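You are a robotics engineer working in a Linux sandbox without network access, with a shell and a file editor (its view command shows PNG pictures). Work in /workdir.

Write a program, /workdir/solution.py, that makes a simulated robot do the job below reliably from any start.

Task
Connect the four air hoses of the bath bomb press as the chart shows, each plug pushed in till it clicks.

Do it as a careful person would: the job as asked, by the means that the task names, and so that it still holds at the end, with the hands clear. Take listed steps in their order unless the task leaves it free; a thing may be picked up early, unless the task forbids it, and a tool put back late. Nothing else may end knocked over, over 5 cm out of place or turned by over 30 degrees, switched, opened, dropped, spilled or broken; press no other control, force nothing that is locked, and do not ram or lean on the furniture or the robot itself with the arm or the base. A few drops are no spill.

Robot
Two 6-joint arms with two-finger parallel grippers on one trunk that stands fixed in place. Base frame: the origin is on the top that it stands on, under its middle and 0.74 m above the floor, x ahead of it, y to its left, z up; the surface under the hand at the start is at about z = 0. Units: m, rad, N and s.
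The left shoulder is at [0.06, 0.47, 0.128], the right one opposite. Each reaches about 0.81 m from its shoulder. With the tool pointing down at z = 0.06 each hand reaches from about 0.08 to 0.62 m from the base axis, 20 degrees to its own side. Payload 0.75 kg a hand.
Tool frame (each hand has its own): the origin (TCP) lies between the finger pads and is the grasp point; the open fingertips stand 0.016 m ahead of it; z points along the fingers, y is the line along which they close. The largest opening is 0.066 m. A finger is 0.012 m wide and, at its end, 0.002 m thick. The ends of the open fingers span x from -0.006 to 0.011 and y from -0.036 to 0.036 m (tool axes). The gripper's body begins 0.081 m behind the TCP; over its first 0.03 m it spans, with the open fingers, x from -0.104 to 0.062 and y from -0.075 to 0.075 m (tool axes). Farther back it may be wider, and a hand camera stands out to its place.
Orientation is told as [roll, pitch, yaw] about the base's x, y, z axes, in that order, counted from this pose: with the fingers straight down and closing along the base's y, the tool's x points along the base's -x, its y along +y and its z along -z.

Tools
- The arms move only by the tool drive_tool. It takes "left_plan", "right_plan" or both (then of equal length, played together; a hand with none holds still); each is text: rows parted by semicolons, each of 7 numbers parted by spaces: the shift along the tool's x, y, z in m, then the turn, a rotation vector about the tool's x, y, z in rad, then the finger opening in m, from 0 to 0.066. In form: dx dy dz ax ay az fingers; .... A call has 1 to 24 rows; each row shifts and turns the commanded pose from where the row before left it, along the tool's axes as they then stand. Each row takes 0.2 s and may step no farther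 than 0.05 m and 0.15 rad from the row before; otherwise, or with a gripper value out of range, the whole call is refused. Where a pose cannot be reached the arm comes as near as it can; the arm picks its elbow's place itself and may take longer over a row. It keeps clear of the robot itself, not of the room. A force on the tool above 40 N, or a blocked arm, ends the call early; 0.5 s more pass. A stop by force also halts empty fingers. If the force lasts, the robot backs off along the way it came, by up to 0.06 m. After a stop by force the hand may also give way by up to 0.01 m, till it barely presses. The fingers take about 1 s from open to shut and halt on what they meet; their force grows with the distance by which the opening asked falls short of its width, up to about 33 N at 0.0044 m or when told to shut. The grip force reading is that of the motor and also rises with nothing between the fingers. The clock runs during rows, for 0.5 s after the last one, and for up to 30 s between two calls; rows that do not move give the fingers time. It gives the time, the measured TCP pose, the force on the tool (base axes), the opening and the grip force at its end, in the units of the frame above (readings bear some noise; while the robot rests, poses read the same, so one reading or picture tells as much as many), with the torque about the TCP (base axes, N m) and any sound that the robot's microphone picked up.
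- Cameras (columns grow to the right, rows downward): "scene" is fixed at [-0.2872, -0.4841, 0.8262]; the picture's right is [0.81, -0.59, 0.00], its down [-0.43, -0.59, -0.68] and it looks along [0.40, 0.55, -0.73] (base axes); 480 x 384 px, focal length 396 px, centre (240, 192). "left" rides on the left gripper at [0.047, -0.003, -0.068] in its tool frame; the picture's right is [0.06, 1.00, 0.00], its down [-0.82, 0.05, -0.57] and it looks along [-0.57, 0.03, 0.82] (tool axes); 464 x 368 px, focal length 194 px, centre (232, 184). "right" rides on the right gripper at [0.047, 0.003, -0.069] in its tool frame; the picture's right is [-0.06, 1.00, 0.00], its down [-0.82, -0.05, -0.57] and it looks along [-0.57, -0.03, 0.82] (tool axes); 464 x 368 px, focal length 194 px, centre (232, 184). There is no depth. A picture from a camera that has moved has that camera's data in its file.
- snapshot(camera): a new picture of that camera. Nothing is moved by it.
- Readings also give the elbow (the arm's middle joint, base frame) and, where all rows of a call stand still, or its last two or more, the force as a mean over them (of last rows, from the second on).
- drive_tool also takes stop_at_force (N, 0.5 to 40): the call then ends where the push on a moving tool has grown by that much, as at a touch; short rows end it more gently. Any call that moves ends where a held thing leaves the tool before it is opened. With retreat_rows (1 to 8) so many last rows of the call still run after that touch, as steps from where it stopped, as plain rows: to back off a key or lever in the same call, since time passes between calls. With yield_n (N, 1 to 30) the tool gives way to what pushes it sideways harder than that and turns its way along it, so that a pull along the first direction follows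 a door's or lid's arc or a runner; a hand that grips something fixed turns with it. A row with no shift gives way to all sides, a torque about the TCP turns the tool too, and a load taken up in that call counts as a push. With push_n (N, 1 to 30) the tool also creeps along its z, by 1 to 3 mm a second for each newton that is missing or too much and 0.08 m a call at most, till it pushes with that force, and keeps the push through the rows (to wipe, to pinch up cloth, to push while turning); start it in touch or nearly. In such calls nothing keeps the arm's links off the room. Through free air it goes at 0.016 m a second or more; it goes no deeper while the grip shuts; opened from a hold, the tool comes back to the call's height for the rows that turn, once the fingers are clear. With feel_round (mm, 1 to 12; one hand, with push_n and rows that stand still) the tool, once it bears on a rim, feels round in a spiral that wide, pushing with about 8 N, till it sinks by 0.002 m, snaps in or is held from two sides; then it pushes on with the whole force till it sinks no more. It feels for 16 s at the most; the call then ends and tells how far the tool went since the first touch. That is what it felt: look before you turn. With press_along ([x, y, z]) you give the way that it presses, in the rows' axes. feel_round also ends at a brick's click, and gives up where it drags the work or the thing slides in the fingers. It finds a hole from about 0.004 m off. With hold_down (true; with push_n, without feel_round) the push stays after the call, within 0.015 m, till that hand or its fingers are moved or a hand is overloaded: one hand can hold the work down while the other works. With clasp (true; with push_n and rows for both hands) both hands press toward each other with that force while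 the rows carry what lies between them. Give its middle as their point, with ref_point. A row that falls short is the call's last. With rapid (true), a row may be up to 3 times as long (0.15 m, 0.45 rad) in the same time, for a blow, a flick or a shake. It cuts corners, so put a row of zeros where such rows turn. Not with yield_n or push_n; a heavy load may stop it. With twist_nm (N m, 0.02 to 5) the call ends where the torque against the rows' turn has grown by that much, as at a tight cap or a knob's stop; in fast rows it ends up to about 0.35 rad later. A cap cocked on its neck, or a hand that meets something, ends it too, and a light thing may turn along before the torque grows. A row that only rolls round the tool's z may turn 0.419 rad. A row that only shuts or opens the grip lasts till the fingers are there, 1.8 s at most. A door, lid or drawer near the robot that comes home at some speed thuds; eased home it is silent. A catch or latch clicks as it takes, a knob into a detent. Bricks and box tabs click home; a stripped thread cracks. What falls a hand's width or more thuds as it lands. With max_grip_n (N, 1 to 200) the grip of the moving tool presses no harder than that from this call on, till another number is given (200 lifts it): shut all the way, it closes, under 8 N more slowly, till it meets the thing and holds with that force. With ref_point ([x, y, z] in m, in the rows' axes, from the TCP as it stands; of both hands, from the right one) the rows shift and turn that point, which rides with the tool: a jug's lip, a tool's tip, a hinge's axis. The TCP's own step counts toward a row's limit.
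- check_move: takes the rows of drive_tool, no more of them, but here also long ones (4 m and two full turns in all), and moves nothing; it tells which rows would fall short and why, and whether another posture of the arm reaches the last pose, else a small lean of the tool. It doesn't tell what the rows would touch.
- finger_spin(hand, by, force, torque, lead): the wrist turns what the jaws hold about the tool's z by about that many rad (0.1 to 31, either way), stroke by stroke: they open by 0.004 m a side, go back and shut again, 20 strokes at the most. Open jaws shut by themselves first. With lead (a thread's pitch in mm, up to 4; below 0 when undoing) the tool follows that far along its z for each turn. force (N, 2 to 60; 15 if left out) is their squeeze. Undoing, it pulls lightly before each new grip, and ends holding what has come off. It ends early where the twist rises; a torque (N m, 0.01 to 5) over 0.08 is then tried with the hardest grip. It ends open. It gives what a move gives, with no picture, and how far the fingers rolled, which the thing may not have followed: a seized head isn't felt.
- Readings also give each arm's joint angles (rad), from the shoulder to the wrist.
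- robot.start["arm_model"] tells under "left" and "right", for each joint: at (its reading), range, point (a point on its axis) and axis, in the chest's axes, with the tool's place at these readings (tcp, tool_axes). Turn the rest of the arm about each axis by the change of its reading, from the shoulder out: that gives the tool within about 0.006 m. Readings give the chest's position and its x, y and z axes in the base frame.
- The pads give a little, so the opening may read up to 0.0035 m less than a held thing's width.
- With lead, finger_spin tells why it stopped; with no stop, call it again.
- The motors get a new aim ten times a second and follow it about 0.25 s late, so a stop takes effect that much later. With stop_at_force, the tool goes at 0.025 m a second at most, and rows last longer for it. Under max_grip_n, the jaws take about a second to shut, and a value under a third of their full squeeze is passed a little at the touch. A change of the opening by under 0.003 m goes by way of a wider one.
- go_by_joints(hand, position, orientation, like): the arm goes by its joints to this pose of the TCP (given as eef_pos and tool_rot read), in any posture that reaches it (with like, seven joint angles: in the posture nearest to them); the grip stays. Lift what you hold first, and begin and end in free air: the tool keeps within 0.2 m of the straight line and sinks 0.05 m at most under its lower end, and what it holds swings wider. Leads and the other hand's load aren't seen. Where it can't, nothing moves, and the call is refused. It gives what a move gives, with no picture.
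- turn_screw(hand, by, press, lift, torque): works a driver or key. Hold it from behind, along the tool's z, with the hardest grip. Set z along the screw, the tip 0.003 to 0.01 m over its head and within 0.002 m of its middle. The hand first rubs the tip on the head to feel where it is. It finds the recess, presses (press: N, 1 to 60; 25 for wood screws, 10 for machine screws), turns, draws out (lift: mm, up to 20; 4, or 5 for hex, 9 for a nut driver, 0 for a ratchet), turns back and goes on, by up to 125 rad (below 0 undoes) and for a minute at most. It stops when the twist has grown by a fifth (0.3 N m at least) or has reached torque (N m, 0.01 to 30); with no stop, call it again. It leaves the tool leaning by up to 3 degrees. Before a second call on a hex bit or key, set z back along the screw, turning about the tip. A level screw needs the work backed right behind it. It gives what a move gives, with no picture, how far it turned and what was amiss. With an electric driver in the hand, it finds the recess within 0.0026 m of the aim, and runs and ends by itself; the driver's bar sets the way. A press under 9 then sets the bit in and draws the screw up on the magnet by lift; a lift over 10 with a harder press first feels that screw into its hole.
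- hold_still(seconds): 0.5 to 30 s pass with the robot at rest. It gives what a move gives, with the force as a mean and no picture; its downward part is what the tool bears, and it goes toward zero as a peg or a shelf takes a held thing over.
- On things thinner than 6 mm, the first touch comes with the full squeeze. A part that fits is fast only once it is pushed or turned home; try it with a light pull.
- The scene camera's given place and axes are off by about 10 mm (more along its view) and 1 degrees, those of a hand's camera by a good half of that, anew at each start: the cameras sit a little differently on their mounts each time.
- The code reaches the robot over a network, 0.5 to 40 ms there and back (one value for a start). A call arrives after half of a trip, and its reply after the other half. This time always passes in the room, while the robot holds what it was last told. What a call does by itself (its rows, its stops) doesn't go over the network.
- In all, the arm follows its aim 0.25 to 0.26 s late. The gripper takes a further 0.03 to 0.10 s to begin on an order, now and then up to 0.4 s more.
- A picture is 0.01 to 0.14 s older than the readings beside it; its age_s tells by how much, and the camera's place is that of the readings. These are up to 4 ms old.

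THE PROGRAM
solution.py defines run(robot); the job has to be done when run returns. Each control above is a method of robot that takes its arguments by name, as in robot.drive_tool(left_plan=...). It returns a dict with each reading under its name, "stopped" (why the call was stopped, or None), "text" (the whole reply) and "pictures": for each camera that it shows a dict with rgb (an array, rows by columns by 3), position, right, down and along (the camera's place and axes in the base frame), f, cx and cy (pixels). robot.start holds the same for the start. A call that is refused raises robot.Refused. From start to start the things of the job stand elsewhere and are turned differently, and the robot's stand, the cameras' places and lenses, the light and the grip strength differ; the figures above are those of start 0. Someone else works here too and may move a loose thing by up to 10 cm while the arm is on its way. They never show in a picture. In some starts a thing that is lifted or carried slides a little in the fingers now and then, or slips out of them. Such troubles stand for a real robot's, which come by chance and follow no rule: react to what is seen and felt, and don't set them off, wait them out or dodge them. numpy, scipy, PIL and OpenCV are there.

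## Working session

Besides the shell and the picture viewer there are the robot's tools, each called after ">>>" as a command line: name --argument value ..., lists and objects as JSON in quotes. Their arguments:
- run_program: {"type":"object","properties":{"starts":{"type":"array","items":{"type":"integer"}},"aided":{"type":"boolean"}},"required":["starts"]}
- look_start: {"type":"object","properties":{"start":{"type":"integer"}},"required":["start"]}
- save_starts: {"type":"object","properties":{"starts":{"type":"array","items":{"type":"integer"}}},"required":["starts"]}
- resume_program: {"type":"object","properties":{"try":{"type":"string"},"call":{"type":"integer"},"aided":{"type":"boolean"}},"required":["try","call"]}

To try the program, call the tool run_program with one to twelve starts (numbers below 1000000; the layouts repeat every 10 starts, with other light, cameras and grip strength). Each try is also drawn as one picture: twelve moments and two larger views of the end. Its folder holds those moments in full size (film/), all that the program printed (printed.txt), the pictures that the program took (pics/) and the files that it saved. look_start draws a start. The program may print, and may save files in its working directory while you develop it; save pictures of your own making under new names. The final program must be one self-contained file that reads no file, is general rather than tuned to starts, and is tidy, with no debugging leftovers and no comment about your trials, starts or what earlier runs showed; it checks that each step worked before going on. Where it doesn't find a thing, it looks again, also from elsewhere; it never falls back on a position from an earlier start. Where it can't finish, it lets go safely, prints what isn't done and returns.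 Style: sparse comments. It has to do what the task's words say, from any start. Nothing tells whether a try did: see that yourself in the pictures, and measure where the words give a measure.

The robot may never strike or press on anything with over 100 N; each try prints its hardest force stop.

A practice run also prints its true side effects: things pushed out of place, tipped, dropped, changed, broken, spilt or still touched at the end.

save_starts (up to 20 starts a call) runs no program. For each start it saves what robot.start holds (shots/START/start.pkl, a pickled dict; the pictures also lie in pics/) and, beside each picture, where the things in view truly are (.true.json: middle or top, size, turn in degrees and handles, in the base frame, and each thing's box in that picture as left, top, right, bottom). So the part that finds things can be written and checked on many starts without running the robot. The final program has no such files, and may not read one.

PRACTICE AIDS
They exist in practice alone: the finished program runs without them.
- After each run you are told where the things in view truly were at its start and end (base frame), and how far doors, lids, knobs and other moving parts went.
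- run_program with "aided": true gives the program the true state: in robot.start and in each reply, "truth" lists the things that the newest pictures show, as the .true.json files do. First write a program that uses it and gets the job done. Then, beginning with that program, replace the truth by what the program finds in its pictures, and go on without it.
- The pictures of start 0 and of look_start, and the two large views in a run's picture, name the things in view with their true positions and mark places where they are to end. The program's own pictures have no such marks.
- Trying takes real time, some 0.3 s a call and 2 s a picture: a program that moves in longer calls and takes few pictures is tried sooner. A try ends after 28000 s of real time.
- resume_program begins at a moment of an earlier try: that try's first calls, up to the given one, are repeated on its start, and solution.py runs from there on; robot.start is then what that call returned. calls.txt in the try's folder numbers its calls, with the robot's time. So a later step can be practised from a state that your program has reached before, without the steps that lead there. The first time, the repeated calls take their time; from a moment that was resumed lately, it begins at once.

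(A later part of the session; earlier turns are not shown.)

>>> run_program --starts '[511240,522351,533462,544573,555684,566795,577806,588917,599028,610139,621246,632350]'

```text
start 511240: the program ran to its end; ended at 820 s after 728 calls; force stops 0; side effects: none; picture: runs/041_start511240/film.png
truly, at the start (base frame, m): black air hose middle [0.102, -0.077, 0.005]; black hose plug middle [0.078, 0.042, 0.007], turned 1.0 degrees; black hose plug middle [0.119, 0.042, 0.007], turned 0.0 degrees; yellow air hose middle [0.154, -0.113, 0.004]; yellow hose plug middle [0.157, 0.005, 0.007], turned -8.0 degrees; yellow hose plug middle [0.196, -0.002, 0.007], turned -8.0 degrees; red air hose middle [0.119, -0.015, 0.004]; red hose plug middle [0.11, 0.134, 0.007], turned -2.0 degrees; red hose plug middle [0.15, 0.132, 0.007], turned -2.0 degrees; blue air hose middle [0.155, -0.278, 0.003]; bath bomb press middle [0.355, 0.013, 0.144], turned -89.0 degrees; kitchen roll middle [0.384, 0.44, 0.115], turned 110.0 degrees
truly, at the end (base frame, m): black air hose middle [0.22, 0.195, 0.018]; black hose plug middle [0.25, 0.236, 0.045], turned -89.0 degrees; black hose plug middle [0.251, 0.147, 0.045], turned -89.0 degrees; yellow air hose middle [0.151, 0.036, 0.015]; yellow hose plug middle [0.253, 0.096, 0.045], turned -87.0 degrees; yellow hose plug middle [0.255, 0.017, 0.045], turned -86.0 degrees; red air hose middle [0.177, -0.132, 0.016]; red hose plug middle [0.256, -0.029, 0.045], turned 93.0 degrees; red hose plug middle [0.258, -0.208, 0.045], turned -89.0 degrees; blue air hose middle [0.175, -0.15, 0.024]; blue hose plug middle [0.257, -0.073, 0.045], turned -90.0 degrees; blue hose plug middle [0.258, -0.154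, 0.045], turned -89.0 degrees; kitchen roll middle [0.384, 0.44, 0.115], turned 110.0 degrees; bath bomb press middle [0.355, 0.013, 0.144], turned -89.0 degrees
black plug clicked into regulator IN
black plug clicked into compressor OUT
yellow plug clicked into valve P
yellow plug clicked into regulator OUT
red plug clicked into ram DOWN
red plug clicked into valve A
blue plug clicked into ram UP
blue plug clicked into valve B
All four hoses are connected.

start 522351: the program ran to its end; ended at 614 s after 528 calls; force stops 0; side effects: none; picture: runs/041_start522351/film.png
truly, at the start (base frame, m): black air hose middle [0.225, 0.006, 0.003]; black hose plug middle [0.183, 0.12, 0.007], turned 10.0 degrees; black hose plug middle [0.225, 0.125, 0.007], turned 9.0 degrees; yellow air hose middle [0.17, -0.077, 0.003]; yellow hose plug middle [0.151, 0.042, 0.007], turned 1.0 degrees; yellow hose plug middle [0.171, 0.035, 0.007], turned 13.0 degrees; red air hose middle [0.104, -0.199, 0.005]; red hose plug middle [0.062, -0.056, 0.007], turned 11.0 degrees; red hose plug middle [0.102, -0.049, 0.007], turned 11.0 degrees; blue air hose middle [0.163, -0.266, 0.014]; bath bomb press middle [0.398, 0.017, 0.144], turned -90.0 degrees; kitchen roll middle [0.434, 0.44, 0.115], turned 110.0 degrees
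truly, at the end (base frame, m): black air hose middle [0.192, 0.169, 0.019]; black hose plug middle [0.298, 0.242, 0.045], turned -90.0 degrees; black hose plug middle [0.298, 0.152, 0.045], turned -90.0 degrees; yellow air hose middle [0.19, 0.04, 0.02]; yellow hose plug middle [0.298, 0.102, 0.045], turned -90.0 degrees; yellow hose plug middle [0.298, 0.022, 0.045], turned -90.0 degrees; red air hose middle [0.166, -0.123, 0.014]; red hose plug middle [0.298, -0.023, 0.045], turned -90.0 degrees; red hose plug middle [0.299, -0.203, 0.045], turned -90.0 degrees; blue air hose middle [0.209, -0.107, 0.021]; blue hose plug middle [0.298, -0.068, 0.046], turned 91.0 degrees; blue hose plug middle [0.299, -0.148, 0.045], turned 89.0 degrees; kitchen roll middle [0.434, 0.44, 0.115], turned 110.0 degrees; box lid middle [0.444, 0.59, 0.057], turned -95.0 degrees; gift box middle [0.444, 0.59, 0.029], turned -95.0 degrees
black plug clicked into regulator IN
black plug clicked into compressor OUT
yellow plug clicked into valve P
yellow plug clicked into regulator OUT
red plug clicked into ram DOWN
red plug clicked into valve A
blue plug clicked into ram UP
blue plug clicked into valve B
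All four hoses are connected.

start 533462: the program ran to its end; ended at 755 s after 670 calls; force stops 0; side effects: none; picture: runs/041_start533462/film.png
truly, at the start (base frame, m): black air hose middle [0.211, -0.057, 0.003]; black hose plug middle [0.145, 0.042, 0.007], turned 26.0 degrees; black hose plug middle [0.181, 0.06, 0.007], turned 26.0 degrees; yellow air hose middle [0.192, -0.133, 0.005]; yellow hose plug middle [0.199, -0.016, 0.007], turned -8.0 degrees; yellow hose plug middle [0.241, -0.023, 0.007], turned -8.0 degrees; red air hose middle [0.035, -0.191, 0.003]; red hose plug middle [0.071, -0.046, 0.007], turned -19.0 degrees; red hose plug middle [0.108, -0.06, 0.007], turned -19.0 degrees; blue air hose middle [0.195, -0.323, 0.003]; blue hose plug middle [0.094, -0.354, 0.007], turned 99.0 degrees; blue hose plug middle [0.089, -0.312, 0.007], turned 97.0 degrees; bath bomb press middle [0.38, 0.011, 0.144], turned -88.0 degrees; kitchen roll middle [0.434, 0.39, 0.115], turned 110.0 degrees
truly, at the end (base frame, m): black air hose middle [0.18, 0.146, 0.017]; black hose plug middle [0.272, 0.233, 0.045], turned -86.0 degrees; black hose plug middle [0.276, 0.143, 0.045], turned -86.0 degrees; yellow air hose middle [0.167, 0.04, 0.022]; yellow hose plug middle [0.278, 0.093, 0.045], turned -88.0 degrees; yellow hose plug middle [0.281, 0.013, 0.045], turned -88.0 degrees; red air hose middle [0.149, -0.125, 0.014]; red hose plug middle [0.282, -0.032, 0.045], turned 93.0 degrees; red hose plug middle [0.289, -0.212, 0.045], turned -86.0 degrees; blue air hose middle [0.211, -0.128, 0.026]; blue hose plug middle [0.284, -0.077, 0.046], turned -108.0 degrees; blue hose plug middle [0.287, -0.157, 0.045],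 turned -88.0 degrees; kitchen roll middle [0.434, 0.39, 0.115], turned 110.0 degrees; box lid middle [0.444, 0.54, 0.057], turned -95.0 degrees; gift box middle [0.444, 0.54, 0.029], turned -95.0 degrees; box lid middle [0.334, 0.67, 0.057], turned -86.0 degrees
black plug clicked into regulator IN
black plug clicked into compressor OUT
yellow plug clicked into valve P
yellow plug clicked into regulator OUT
red plug clicked into ram DOWN
red plug clicked into valve A
blue plug clicked into ram UP
blue plug clicked into valve B
All four hoses are connected.

start 544573: the program ran to its end; ended at 785 s after 664 calls; force stops 0; side effects: none; picture: runs/041_start544573/film.png
truly, at the start (base frame, m): black air hose middle [0.207, 0.107, 0.003]; black hose plug middle [0.162, 0.221, 0.007], turned 11.0 degrees; black hose plug middle [0.202, 0.226, 0.007], turned 12.0 degrees; yellow air hose middle [0.222, -0.08, 0.007]; yellow hose plug middle [0.177, 0.033, 0.008], turned 20.0 degrees; yellow hose plug middle [0.219, 0.034, 0.009], turned 1.0 degrees; red air hose middle [0.159, 0.028, 0.003]; red hose plug middle [0.072, 0.148, 0.007], turned 32.0 degrees; red hose plug middle [0.106, 0.169, 0.007], turned 32.0 degrees; blue air hose middle [0.183, -0.297, 0.003]; blue hose plug middle [0.082, -0.266, 0.007], turned 64.0 degrees; blue hose plug middle [0.102, -0.228, 0.007], turned 63.0 degrees; bath bomb press middle [0.379, 0.07, 0.144], turned -86.0 degrees; kitchen roll middle [0.434, 0.49, 0.115], turned 110.0 degrees
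truly, at the end (base frame, m): black air hose middle [0.176, 0.19, 0.018]; black hose plug middle [0.263, 0.286, 0.045], turned -85.0 degrees; black hose plug middle [0.27, 0.197, 0.045], turned -85.0 degrees; yellow air hose middle [0.166, 0.085, 0.022]; yellow hose plug middle [0.274, 0.147, 0.045], turned -86.0 degrees; yellow hose plug middle [0.28, 0.067, 0.045], turned -86.0 degrees; red air hose middle [0.175, -0.096, 0.018]; red hose plug middle [0.283, 0.022, 0.045], turned 95.0 degrees; red hose plug middle [0.296, -0.157, 0.045], turned 94.0 degrees; blue air hose middle [0.194, -0.083, 0.021]; blue hose plug middle [0.286, -0.023, 0.045], turned -86.0 degrees; blue hose plug middle [0.292, -0.102, 0.045], turned -86.0 degrees; kitchen roll middle [0.434, 0.49, 0.115], turned 110.0 degrees; bath bomb press middle [0.379, 0.07, 0.144], turned -86.0 degrees; box lid middle [0.444, 0.64, 0.057], turned -95.0 degrees; gift box middle [0.444, 0.64, 0.029], turned -95.0 degrees
black plug clicked into regulator IN
black plug clicked into compressor OUT
yellow plug clicked into regulator OUT
yellow plug clicked into valve P
red plug clicked into ram DOWN
red plug clicked into valve A
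blue plug clicked into ram UP
blue plug clicked into valve B
All four hoses are connected.

start 555684: the program ran to its end; ended at 689 s after 606 calls; force stops 0; side effects: none; picture: runs/041_start555684/film.png
truly, at the start (base frame, m): black air hose middle [0.165, -0.017, 0.003]; black hose plug middle [0.176, 0.103, 0.007], turned -13.0 degrees; black hose plug middle [0.215, 0.093, 0.007], turned -13.0 degrees; yellow air hose middle [0.203, -0.132, 0.003]; yellow hose plug middle [0.201, -0.015, 0.008], turned 1.0 degrees; yellow hose plug middle [0.238, -0.019, 0.007], turned -7.0 degrees; red air hose middle [0.085, -0.204, 0.003]; red hose plug middle [0.064, -0.056, 0.007], turned 1.0 degrees; red hose plug middle [0.104, -0.055, 0.007], turned 1.0 degrees; blue air hose middle [0.184, -0.337, 0.004]; blue hose plug middle [0.079, -0.356, 0.007], turned 90.0 degrees; blue hose plug middle [0.081, -0.307, 0.008], turned 85.0 degrees; bath bomb press middle [0.407, -0.022, 0.144], turned -94.0 degrees; kitchen roll middle [0.434, 0.39, 0.115], turned 110.0 degrees
truly, at the end (base frame, m): black air hose middle [0.208, 0.151, 0.021]; black hose plug middle [0.322, 0.209, 0.045], turned -93.0 degrees; black hose plug middle [0.316, 0.119, 0.045], turned -94.0 degrees; yellow air hose middle [0.203, 0.011, 0.021]; yellow hose plug middle [0.313, 0.069, 0.045], turned -93.0 degrees; yellow hose plug middle [0.308, -0.011, 0.045], turned -93.0 degrees; red air hose middle [0.175, -0.138, 0.014]; red hose plug middle [0.306, -0.056, 0.045], turned -92.0 degrees; red hose plug middle [0.294, -0.235, 0.045], turned -92.0 degrees; blue air hose middle [0.203, -0.149, 0.028]; blue hose plug middle [0.303, -0.101, 0.045], turned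 -91.0 degrees; blue hose plug middle [0.298, -0.181, 0.045], turned -94.0 degrees; kitchen roll middle [0.434, 0.39, 0.115], turned 110.0 degrees; box lid middle [0.444, 0.54, 0.057], turned -95.0 degrees; gift box middle [0.444, 0.54, 0.029], turned -95.0 degrees; bath bomb press middle [0.407, -0.022, 0.144], turned -94.0 degrees
black plug clicked into regulator IN
black plug clicked into compressor OUT
yellow plug clicked into valve P
yellow plug clicked into regulator OUT
red plug clicked into ram DOWN
red plug clicked into valve A
blue plug clicked into ram UP
blue plug clicked into valve B
All four hoses are connected.

start 566795: the program ran to its end; ended at 1744 s after 1588 calls; force stops 0; side effects: none; picture: runs/041_start566795/film.png
truly, at the start (base frame, m): black air hose middle [0.11, 0.0, 0.003]; black hose plug middle [0.151, 0.114, 0.007], turned -29.0 degrees; black hose plug middle [0.186, 0.094, 0.007], turned -29.0 degrees; yellow air hose middle [0.242, -0.235, 0.004]; yellow hose plug middle [0.207, -0.122, 0.007], turned 9.0 degrees; yellow hose plug middle [0.247, -0.116, 0.007], turned 9.0 degrees; red air hose middle [0.061, -0.227, 0.003]; red hose plug middle [0.059, -0.079, 0.011], turned 1.0 degrees; red hose plug middle [0.102, -0.082, 0.008], turned -7.0 degrees; blue air hose middle [0.189, -0.301, 0.004]; blue hose plug middle [0.094, -0.349, 0.007], turned 108.0 degrees; blue hose plug middle [0.088, -0.318, 0.007], turned 115.0 degrees; bath bomb press middle [0.387, -0.033, 0.144], turned -89.0 degrees; kitchen roll middle [0.434, 0.39, 0.115], turned 110.0 degrees
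truly, at the end (base frame, m): black air hose middle [0.172, 0.132, 0.015]; black hose plug middle [0.281, 0.19, 0.045], turned -87.0 degrees; black hose plug middle [0.284, 0.1, 0.045], turned -86.0 degrees; yellow air hose middle [0.183, -0.018, 0.019]; yellow hose plug middle [0.285, 0.05, 0.045], turned -88.0 degrees; yellow hose plug middle [0.287, -0.03, 0.045], turned -87.0 degrees; red air hose middle [0.152, -0.167, 0.014]; red hose plug middle [0.289, -0.075, 0.045], turned -88.0 degrees; red hose plug middle [0.292, -0.255, 0.045], turned -88.0 degrees; blue air hose middle [0.234, -0.002, 0.038]; blue hose plug middle [0.256, 0.132, 0.008], turned -174.0 degrees; blue hose plug middle [0.29, -0.12, 0.045], turned -90.0 degrees; kitchen roll middle [0.434, 0.39, 0.115], turned 110.0 degrees; box lid middle [0.444, 0.54, 0.057], turned -95.0 degrees; gift box middle [0.444, 0.54, 0.029], turned -95.0 degrees; bath bomb press middle [0.387, -0.033, 0.144], turned -89.0 degrees
black plug clicked into regulator IN
black plug clicked into compressor OUT
yellow plug clicked into valve P
yellow plug clicked into regulator OUT
red plug clicked into ram DOWN
red plug clicked into valve A
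blue plug clicked into valve B
blue stuck: no plug is within reach
blue stuck: no plug is within reach
blue stuck: no plug is within reach
blue stuck: no plug is within reach
blue stuck: no plug is within reach
blue stuck: no plug is within reach
blue stuck: no plug is within reach
blue stuck: no plug is within reach
blue stuck: no plug is within reach
blue stuck: no plug is within reach
blue stuck: no plug is within reach
blue stuck: no plug is within reach
blue stuck: no plug is within reach
blue stuck: no plug is within reach
blue stuck: no plug is within reach
blue stuck: no plug is within reach
blue stuck: no plug is within reach
blue stuck: no plug is within reach
blue stuck: no plug is within reach
blue stuck: no plug is within reach
blue stuck: no plug is within reach
blue stuck: no plug is within reach
blue stuck: no plug is within reach
blue stuck: no plug is within reach
blue stuck: no plug is within reach
blue stuck: no plug is within reach
blue stuck: no plug is within reach
blue stuck: no plug is within reach
blue stuck: no plug is within reach
blue stuck: no plug is within reach
Not done: blue plug in ram UP

start 577806: the program ran to its end; ended at 930 s after 751 calls; force stops 0; side effects: none; picture: runs/041_start577806/film.png
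truly, at the start (base frame, m): black air hose middle [0.139, 0.051, 0.005]; black hose plug middle [0.155, 0.169, 0.007], turned -15.0 degrees; black hose plug middle [0.193, 0.159, 0.007], turned -15.0 degrees; yellow air hose middle [0.175, -0.038, 0.006]; yellow hose plug middle [0.204, 0.076, 0.007], turned -22.0 degrees; yellow hose plug middle [0.241, 0.061, 0.007], turned -22.0 degrees; red air hose middle [0.134, 0.01, 0.004]; red hose plug middle [0.063, 0.142, 0.007], turned 22.0 degrees; red hose plug middle [0.101, 0.156, 0.007], turned 21.0 degrees; blue air hose middle [0.197, -0.298, 0.003]; blue hose plug middle [0.091, -0.296, 0.007], turned 80.0 degrees; blue hose plug middle [0.1, -0.254, 0.007], turned 78.0 degrees; bath bomb press middle [0.411, 0.084, 0.144], turned -93.0 degrees; kitchen roll middle [0.434, 0.49, 0.115], turned 110.0 degrees
truly, at the end (base frame, m): black air hose middle [0.24, 0.211, 0.021]; black hose plug middle [0.325, 0.314, 0.045], turned -92.0 degrees; black hose plug middle [0.319, 0.225, 0.045], turned -90.0 degrees; yellow air hose middle [0.224, 0.088, 0.02]; yellow hose plug middle [0.316, 0.175, 0.045], turned -93.0 degrees; yellow hose plug middle [0.312, 0.095, 0.045], turned -93.0 degrees; red air hose middle [0.174, -0.058, 0.016]; red hose plug middle [0.309, 0.05, 0.045], turned 87.0 degrees; red hose plug middle [0.298, -0.13, 0.045], turned 86.0 degrees; blue air hose middle [0.207, -0.044, 0.023]; blue hose plug middle [0.306, 0.004, 0.045], turned -92.0 degrees; blue hose plug middle [0.301, -0.075, 0.045], turned -93.0 degrees; kitchen roll middle [0.434, 0.49, 0.115], turned 110.0 degrees; bath bomb press middle [0.411, 0.084, 0.144], turned -93.0 degrees; box lid middle [0.444, 0.64, 0.057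], turned -95.0 degrees; gift box middle [0.444, 0.64, 0.029], turned -95.0 degrees
black plug clicked into regulator IN
black plug clicked into compressor OUT
yellow plug clicked into valve P
yellow plug clicked into regulator OUT
red plug clicked into ram DOWN
red plug clicked into valve A
blue plug clicked into ram UP
blue plug clicked into valve B
All four hoses are connected.

start 588917: the program ran to its end; ended at 651 s after 549 calls; force stops 0; side effects: none; picture: runs/041_start588917/film.png
truly, at the start (base frame, m): black air hose middle [0.141, 0.065, 0.003]; black hose plug middle [0.129, 0.185, 0.007], turned -3.0 degrees; black hose plug middle [0.169, 0.183, 0.007], turned -3.0 degrees; yellow air hose middle [0.275, -0.07, 0.003]; yellow hose plug middle [0.2, 0.021, 0.007], turned 31.0 degrees; yellow hose plug middle [0.235, 0.041, 0.007], turned 30.0 degrees; red air hose middle [0.078, -0.059, 0.003]; red hose plug middle [0.071, 0.089, 0.007], turned -2.0 degrees; red hose plug middle [0.11, 0.087, 0.007], turned -2.0 degrees; blue air hose middle [0.168, -0.274, 0.003]; blue hose plug middle [0.062, -0.273, 0.007], turned 81.0 degrees; blue hose plug middle [0.071, -0.231, 0.007], turned 79.0 degrees; kitchen roll middle [0.434, 0.49, 0.115], turned 110.0 degrees; bath bomb press middle [0.412, 0.104, 0.144], turned -87.0 degrees; box lid middle [0.444, 0.64, 0.057], turned -95.0 degrees
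truly, at the end (base frame, m): black air hose middle [0.194, 0.251, 0.02]; black hose plug middle [0.299, 0.323, 0.045], turned -86.0 degrees; black hose plug middle [0.304, 0.233, 0.045], turned -87.0 degrees; yellow air hose middle [0.209, 0.11, 0.022]; yellow hose plug middle [0.308, 0.183, 0.045], turned -87.0 degrees; yellow hose plug middle [0.312, 0.103, 0.045], turned -87.0 degrees; red air hose middle [0.182, -0.045, 0.015]; red hose plug middle [0.315, 0.059, 0.045], turned -86.0 degrees; red hose plug middle [0.326, -0.121, 0.045], turned -87.0 degrees; blue air hose middle [0.223, -0.04, 0.022]; blue hose plug middle [0.318, 0.014, 0.045], turned -87.0 degrees; blue hose plug middle [0.323, -0.066, 0.045], turned -87.0 degrees; kitchen roll middle [0.434, 0.49, 0.115], turned 110.0 degrees; bath bomb press middle [0.412, 0.104, 0.144], turned -87.0 degrees; box lid middle [0.444, 0.64, 0.057], turned -95.0 degrees; gift box middle [0.444, 0.64, 0.029], turned -95.0 degrees
black plug clicked into regulator IN
black plug clicked into compressor OUT
yellow plug clicked into valve P
yellow plug clicked into regulator OUT
red plug clicked into ram DOWN
red plug clicked into valve A
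blue plug clicked into ram UP
blue plug clicked into valve B
All four hoses are connected.

start 599028: the program ran to its end; ended at 982 s after 951 calls; force stops 0; side effects: none; picture: runs/041_start599028/film.png
truly, at the start (base frame, m): black air hose middle [0.132, 0.041, 0.003]; black hose plug middle [0.105, 0.158, 0.007], turned 5.0 degrees; black hose plug middle [0.144, 0.161, 0.007], turned 5.0 degrees; yellow air hose middle [0.168, 0.09, 0.007]; yellow hose plug middle [0.197, 0.206, 0.007], turned -26.0 degrees; yellow hose plug middle [0.233, 0.188, 0.007], turned -26.0 degrees; red air hose middle [0.082, -0.092, 0.003]; red hose plug middle [0.059, 0.056, 0.007], turned 1.0 degrees; red hose plug middle [0.099, 0.057, 0.007], turned 1.0 degrees; blue air hose middle [0.156, -0.276, 0.003]; blue hose plug middle [0.055, -0.257, 0.007], turned 73.0 degrees; blue hose plug middle [0.057, -0.241, 0.007], turned 78.0 degrees; kitchen roll middle [0.434, 0.49, 0.115], turned 110.0 degrees; bath bomb press middle [0.38, 0.046, 0.144], turned -92.0 degrees; box lid middle [0.444, 0.64, 0.057], turned -95.0 degrees; gift box middle [0.444, 0.64, 0.029], turned -95.0 degrees
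truly, at the end (base frame, m): black air hose middle [0.208, 0.181, 0.022]; black hose plug middle [0.287, 0.273, 0.045], turned 89.0 degrees; black hose plug middle [0.284, 0.184, 0.045], turned -92.0 degrees; yellow air hose middle [0.173, 0.096, 0.019]; yellow hose plug middle [0.283, 0.133, 0.045], turned -91.0 degrees; yellow hose plug middle [0.28, 0.054, 0.045], turned -91.0 degrees; red air hose middle [0.247, -0.124, 0.015]; red hose plug middle [0.274, -0.171, 0.045], turned -91.0 degrees; red hose plug middle [0.279, 0.009, 0.045], turned -88.0 degrees; blue air hose middle [0.185, -0.077, 0.02]; blue hose plug middle [0.275, -0.116, 0.045], turned -91.0 degrees; blue hose plug middle [0.278, -0.036, 0.046], turned -94.0 degrees; kitchen roll middle [0.434, 0.49, 0.115], turned 110.0 degrees; bath bomb press middle [0.38, 0.046, 0.144], turned -92.0 degrees; gift box middle [0.444, 0.64, 0.029], turned -95.0 degrees
black plug clicked into regulator IN
black plug clicked into compressor OUT
yellow plug clicked into valve P
yellow plug clicked into regulator OUT
red plug clicked into valve A
red plug clicked into ram DOWN
blue plug clicked into ram UP
blue plug clicked into valve B
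All four hoses are connected.

start 610139: the program ran to its end; ended at 726 s after 630 calls; force stops 0; side effects: none; picture: runs/041_start610139/film.png
truly, at the start (base frame, m): black air hose middle [0.213, 0.048, 0.005]; black hose plug middle [0.163, 0.157, 0.007], turned 15.0 degrees; black hose plug middle [0.201, 0.167, 0.007], turned 15.0 degrees; yellow air hose middle [0.214, -0.094, 0.003]; yellow hose plug middle [0.187, 0.021, 0.007], turned 5.0 degrees; yellow hose plug middle [0.227, 0.024, 0.007], turned 4.0 degrees; red air hose middle [0.064, -0.074, 0.003]; red hose plug middle [0.064, 0.074, 0.007], turned -5.0 degrees; red hose plug middle [0.104, 0.071, 0.007], turned -5.0 degrees; blue air hose middle [0.208, -0.285, 0.003]; blue hose plug middle [0.102, -0.284, 0.007], turned 81.0 degrees; blue hose plug middle [0.11, -0.242, 0.007], turned 79.0 degrees; kitchen roll middle [0.434, 0.49, 0.115], turned 110.0 degrees; bath bomb press middle [0.371, 0.067, 0.144], turned -92.0 degrees; box lid middle [0.444, 0.64, 0.057], turned -95.0 degrees; gift box middle [0.444, 0.64, 0.029], turned -95.0 degrees
truly, at the end (base frame, m): black air hose middle [0.174, 0.227, 0.019]; black hose plug middle [0.281, 0.296, 0.045], turned -92.0 degrees; black hose plug middle [0.277, 0.206, 0.045], turned -92.0 degrees; yellow air hose middle [0.167, 0.094, 0.019]; yellow hose plug middle [0.275, 0.156, 0.045], turned -92.0 degrees; yellow hose plug middle [0.272, 0.076, 0.045], turned -92.0 degrees; red air hose middle [0.143, -0.087, 0.017]; red hose plug middle [0.27, 0.031, 0.045], turned -92.0 degrees; red hose plug middle [0.263, -0.148, 0.045], turned -92.0 degrees; blue air hose middle [0.168, -0.057, 0.024]; blue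 hose plug middle [0.268, -0.014, 0.046], turned -93.0 degrees; blue hose plug middle [0.265, -0.094, 0.045], turned -93.0 degrees; kitchen roll middle [0.434, 0.49, 0.115], turned 110.0 degrees; bath bomb press middle [0.371, 0.067, 0.144], turned -92.0 degrees; box lid middle [0.444, 0.64, 0.057], turned -95.0 degrees; gift box middle [0.444, 0.64, 0.029], turned -95.0 degrees
black plug clicked into regulator IN
black plug clicked into compressor OUT
yellow plug clicked into valve P
yellow plug clicked into regulator OUT
red plug clicked into ram DOWN
red plug clicked into valve A
blue plug clicked into ram UP
blue plug clicked into valve B
All four hoses are connected.

start 621246: the program ran to its end; ended at 796 s after 683 calls; force stops 0; side effects: none; picture: runs/041_start621246/film.png
truly, at the start (base frame, m): black air hose middle [0.139, 0.051, 0.005]; black hose plug middle [0.155, 0.169, 0.007], turned -15.0 degrees; black hose plug middle [0.193, 0.159, 0.007], turned -15.0 degrees; yellow air hose middle [0.175, -0.038, 0.006]; yellow hose plug middle [0.204, 0.076, 0.007], turned -22.0 degrees; yellow hose plug middle [0.241, 0.061, 0.007], turned -22.0 degrees; red air hose middle [0.134, 0.01, 0.004]; red hose plug middle [0.063, 0.142, 0.007], turned 22.0 degrees; red hose plug middle [0.101, 0.156, 0.007], turned 21.0 degrees; blue air hose middle [0.197, -0.298, 0.003]; blue hose plug middle [0.091, -0.296, 0.007], turned 80.0 degrees; blue hose plug middle [0.1, -0.254, 0.007], turned 78.0 degrees; kitchen roll middle [0.434, 0.49, 0.115], turned 110.0 degrees; bath bomb press middle [0.411, 0.084, 0.144], turned -93.0 degrees; box lid middle [0.444, 0.64, 0.057], turned -95.0 degrees; gift box middle [0.444, 0.64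, 0.029], turned -95.0 degrees
truly, at the end (base frame, m): black air hose middle [0.279, 0.189, 0.035]; black hose plug middle [0.324, 0.314, 0.045], turned -92.0 degrees; black hose plug middle [0.319, 0.224, 0.045], turned -90.0 degrees; yellow air hose middle [0.286, 0.075, 0.027]; yellow hose plug middle [0.316, 0.175, 0.045], turned -93.0 degrees; yellow hose plug middle [0.312, 0.095, 0.045], turned -93.0 degrees; red air hose middle [0.282, -0.001, 0.029]; red hose plug middle [0.298, -0.13, 0.045], turned 86.0 degrees; red hose plug middle [0.309, 0.05, 0.045], turned -94.0 degrees; blue air hose middle [0.209, -0.049, 0.022]; blue hose plug middle [0.306, 0.005, 0.045], turned -94.0 degrees; blue hose plug middle [0.301, -0.075, 0.045], turned -93.0 degrees; kitchen roll middle [0.434, 0.49, 0.115], turned 110.0 degrees; bath bomb press middle [0.411, 0.084, 0.144], turned -93.0 degrees; gift box middle [0.444, 0.64, 0.029], turned -95.0 degrees
black plug clicked into regulator IN
black plug clicked into compressor OUT
yellow plug clicked into valve P
yellow plug clicked into regulator OUT
red plug clicked into ram DOWN
red plug for valve A: stopped in row 2 (right hand): the held thing left the tool; the commanded pose is now the measured one
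red plug clicked into valve A
blue plug clicked into ram UP
blue plug clicked into valve B
All four hoses are connected.

start 632350: the simulator could not run this start; take another
```

```bash
cd /workdir && cp solution.py clean_v9.py && ls runs/041_start566795 && ls runs/041_start566795/pics | wc -l && ls runs/041_start566795/pics | head -5 && grep -c snapshot runs/041_start566795/calls.txt
```

```text
calls.txt
film
film.png
pics
printed.txt
solution.py
660
000_left.json
000_left.png
000_right.json
000_right.png
000_scene.json
327
```

View /workdir/runs/041_start566795/film.png

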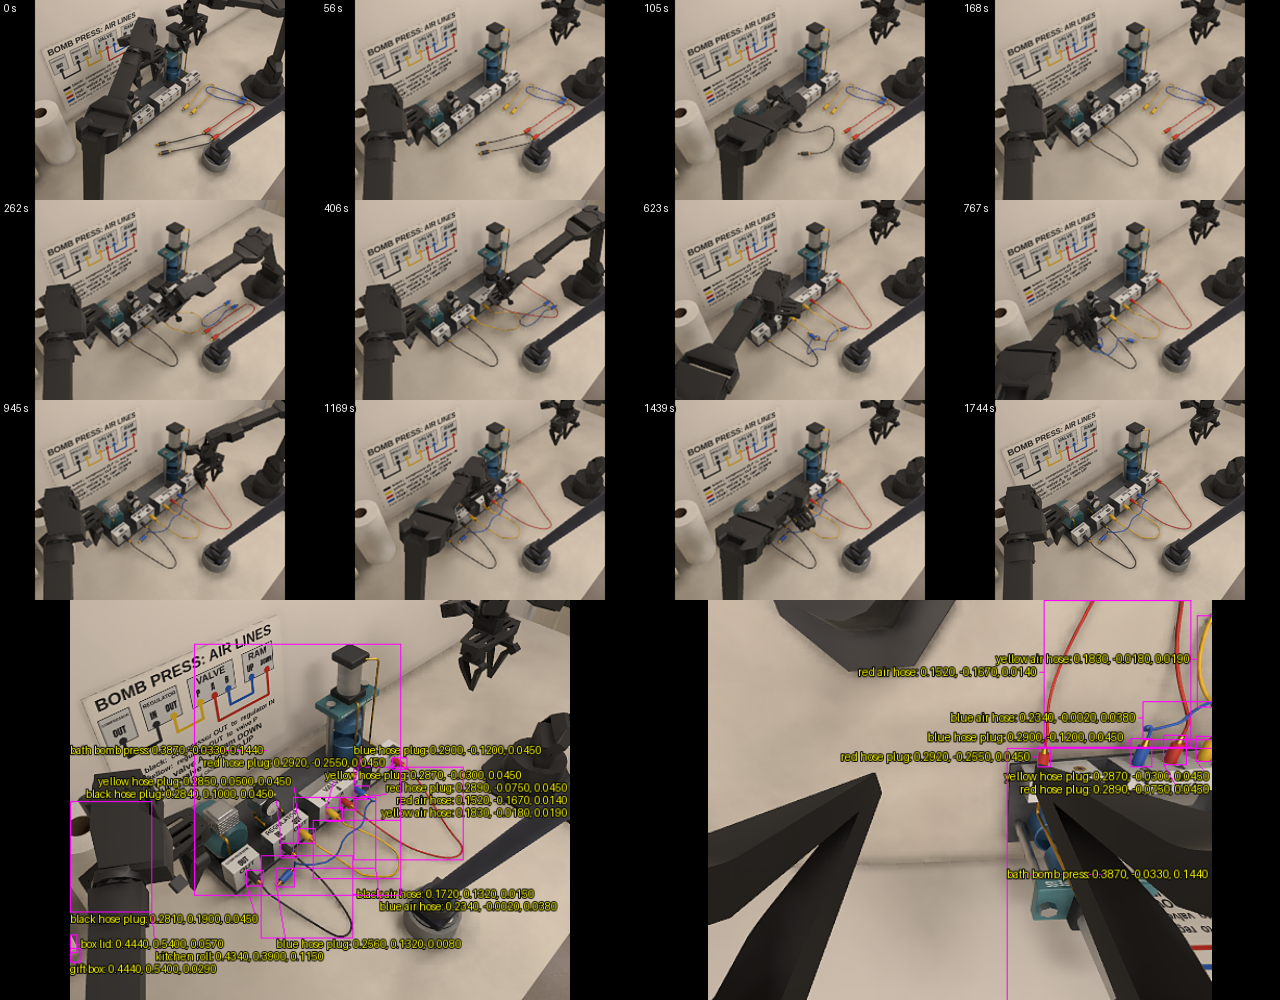

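```bash
cd /workdir; cmp solution.py clean_v9.py && echo same; wc -l src/*.py; ls runs | tail -15
```

```text
same
  174 src/a_base.py
  258 src/b_see.py
  225 src/c_plug.py
  187 src/d_arm.py
  704 src/e_job.py
 1548 total
040_start3985
040_start4095
040_start4103
040_start4212
041_start511240
041_start522351
041_start533462
041_start544573
041_start555684
041_start566795
041_start577806
041_start588917
041_start599028
041_start610139
041_start621246
```

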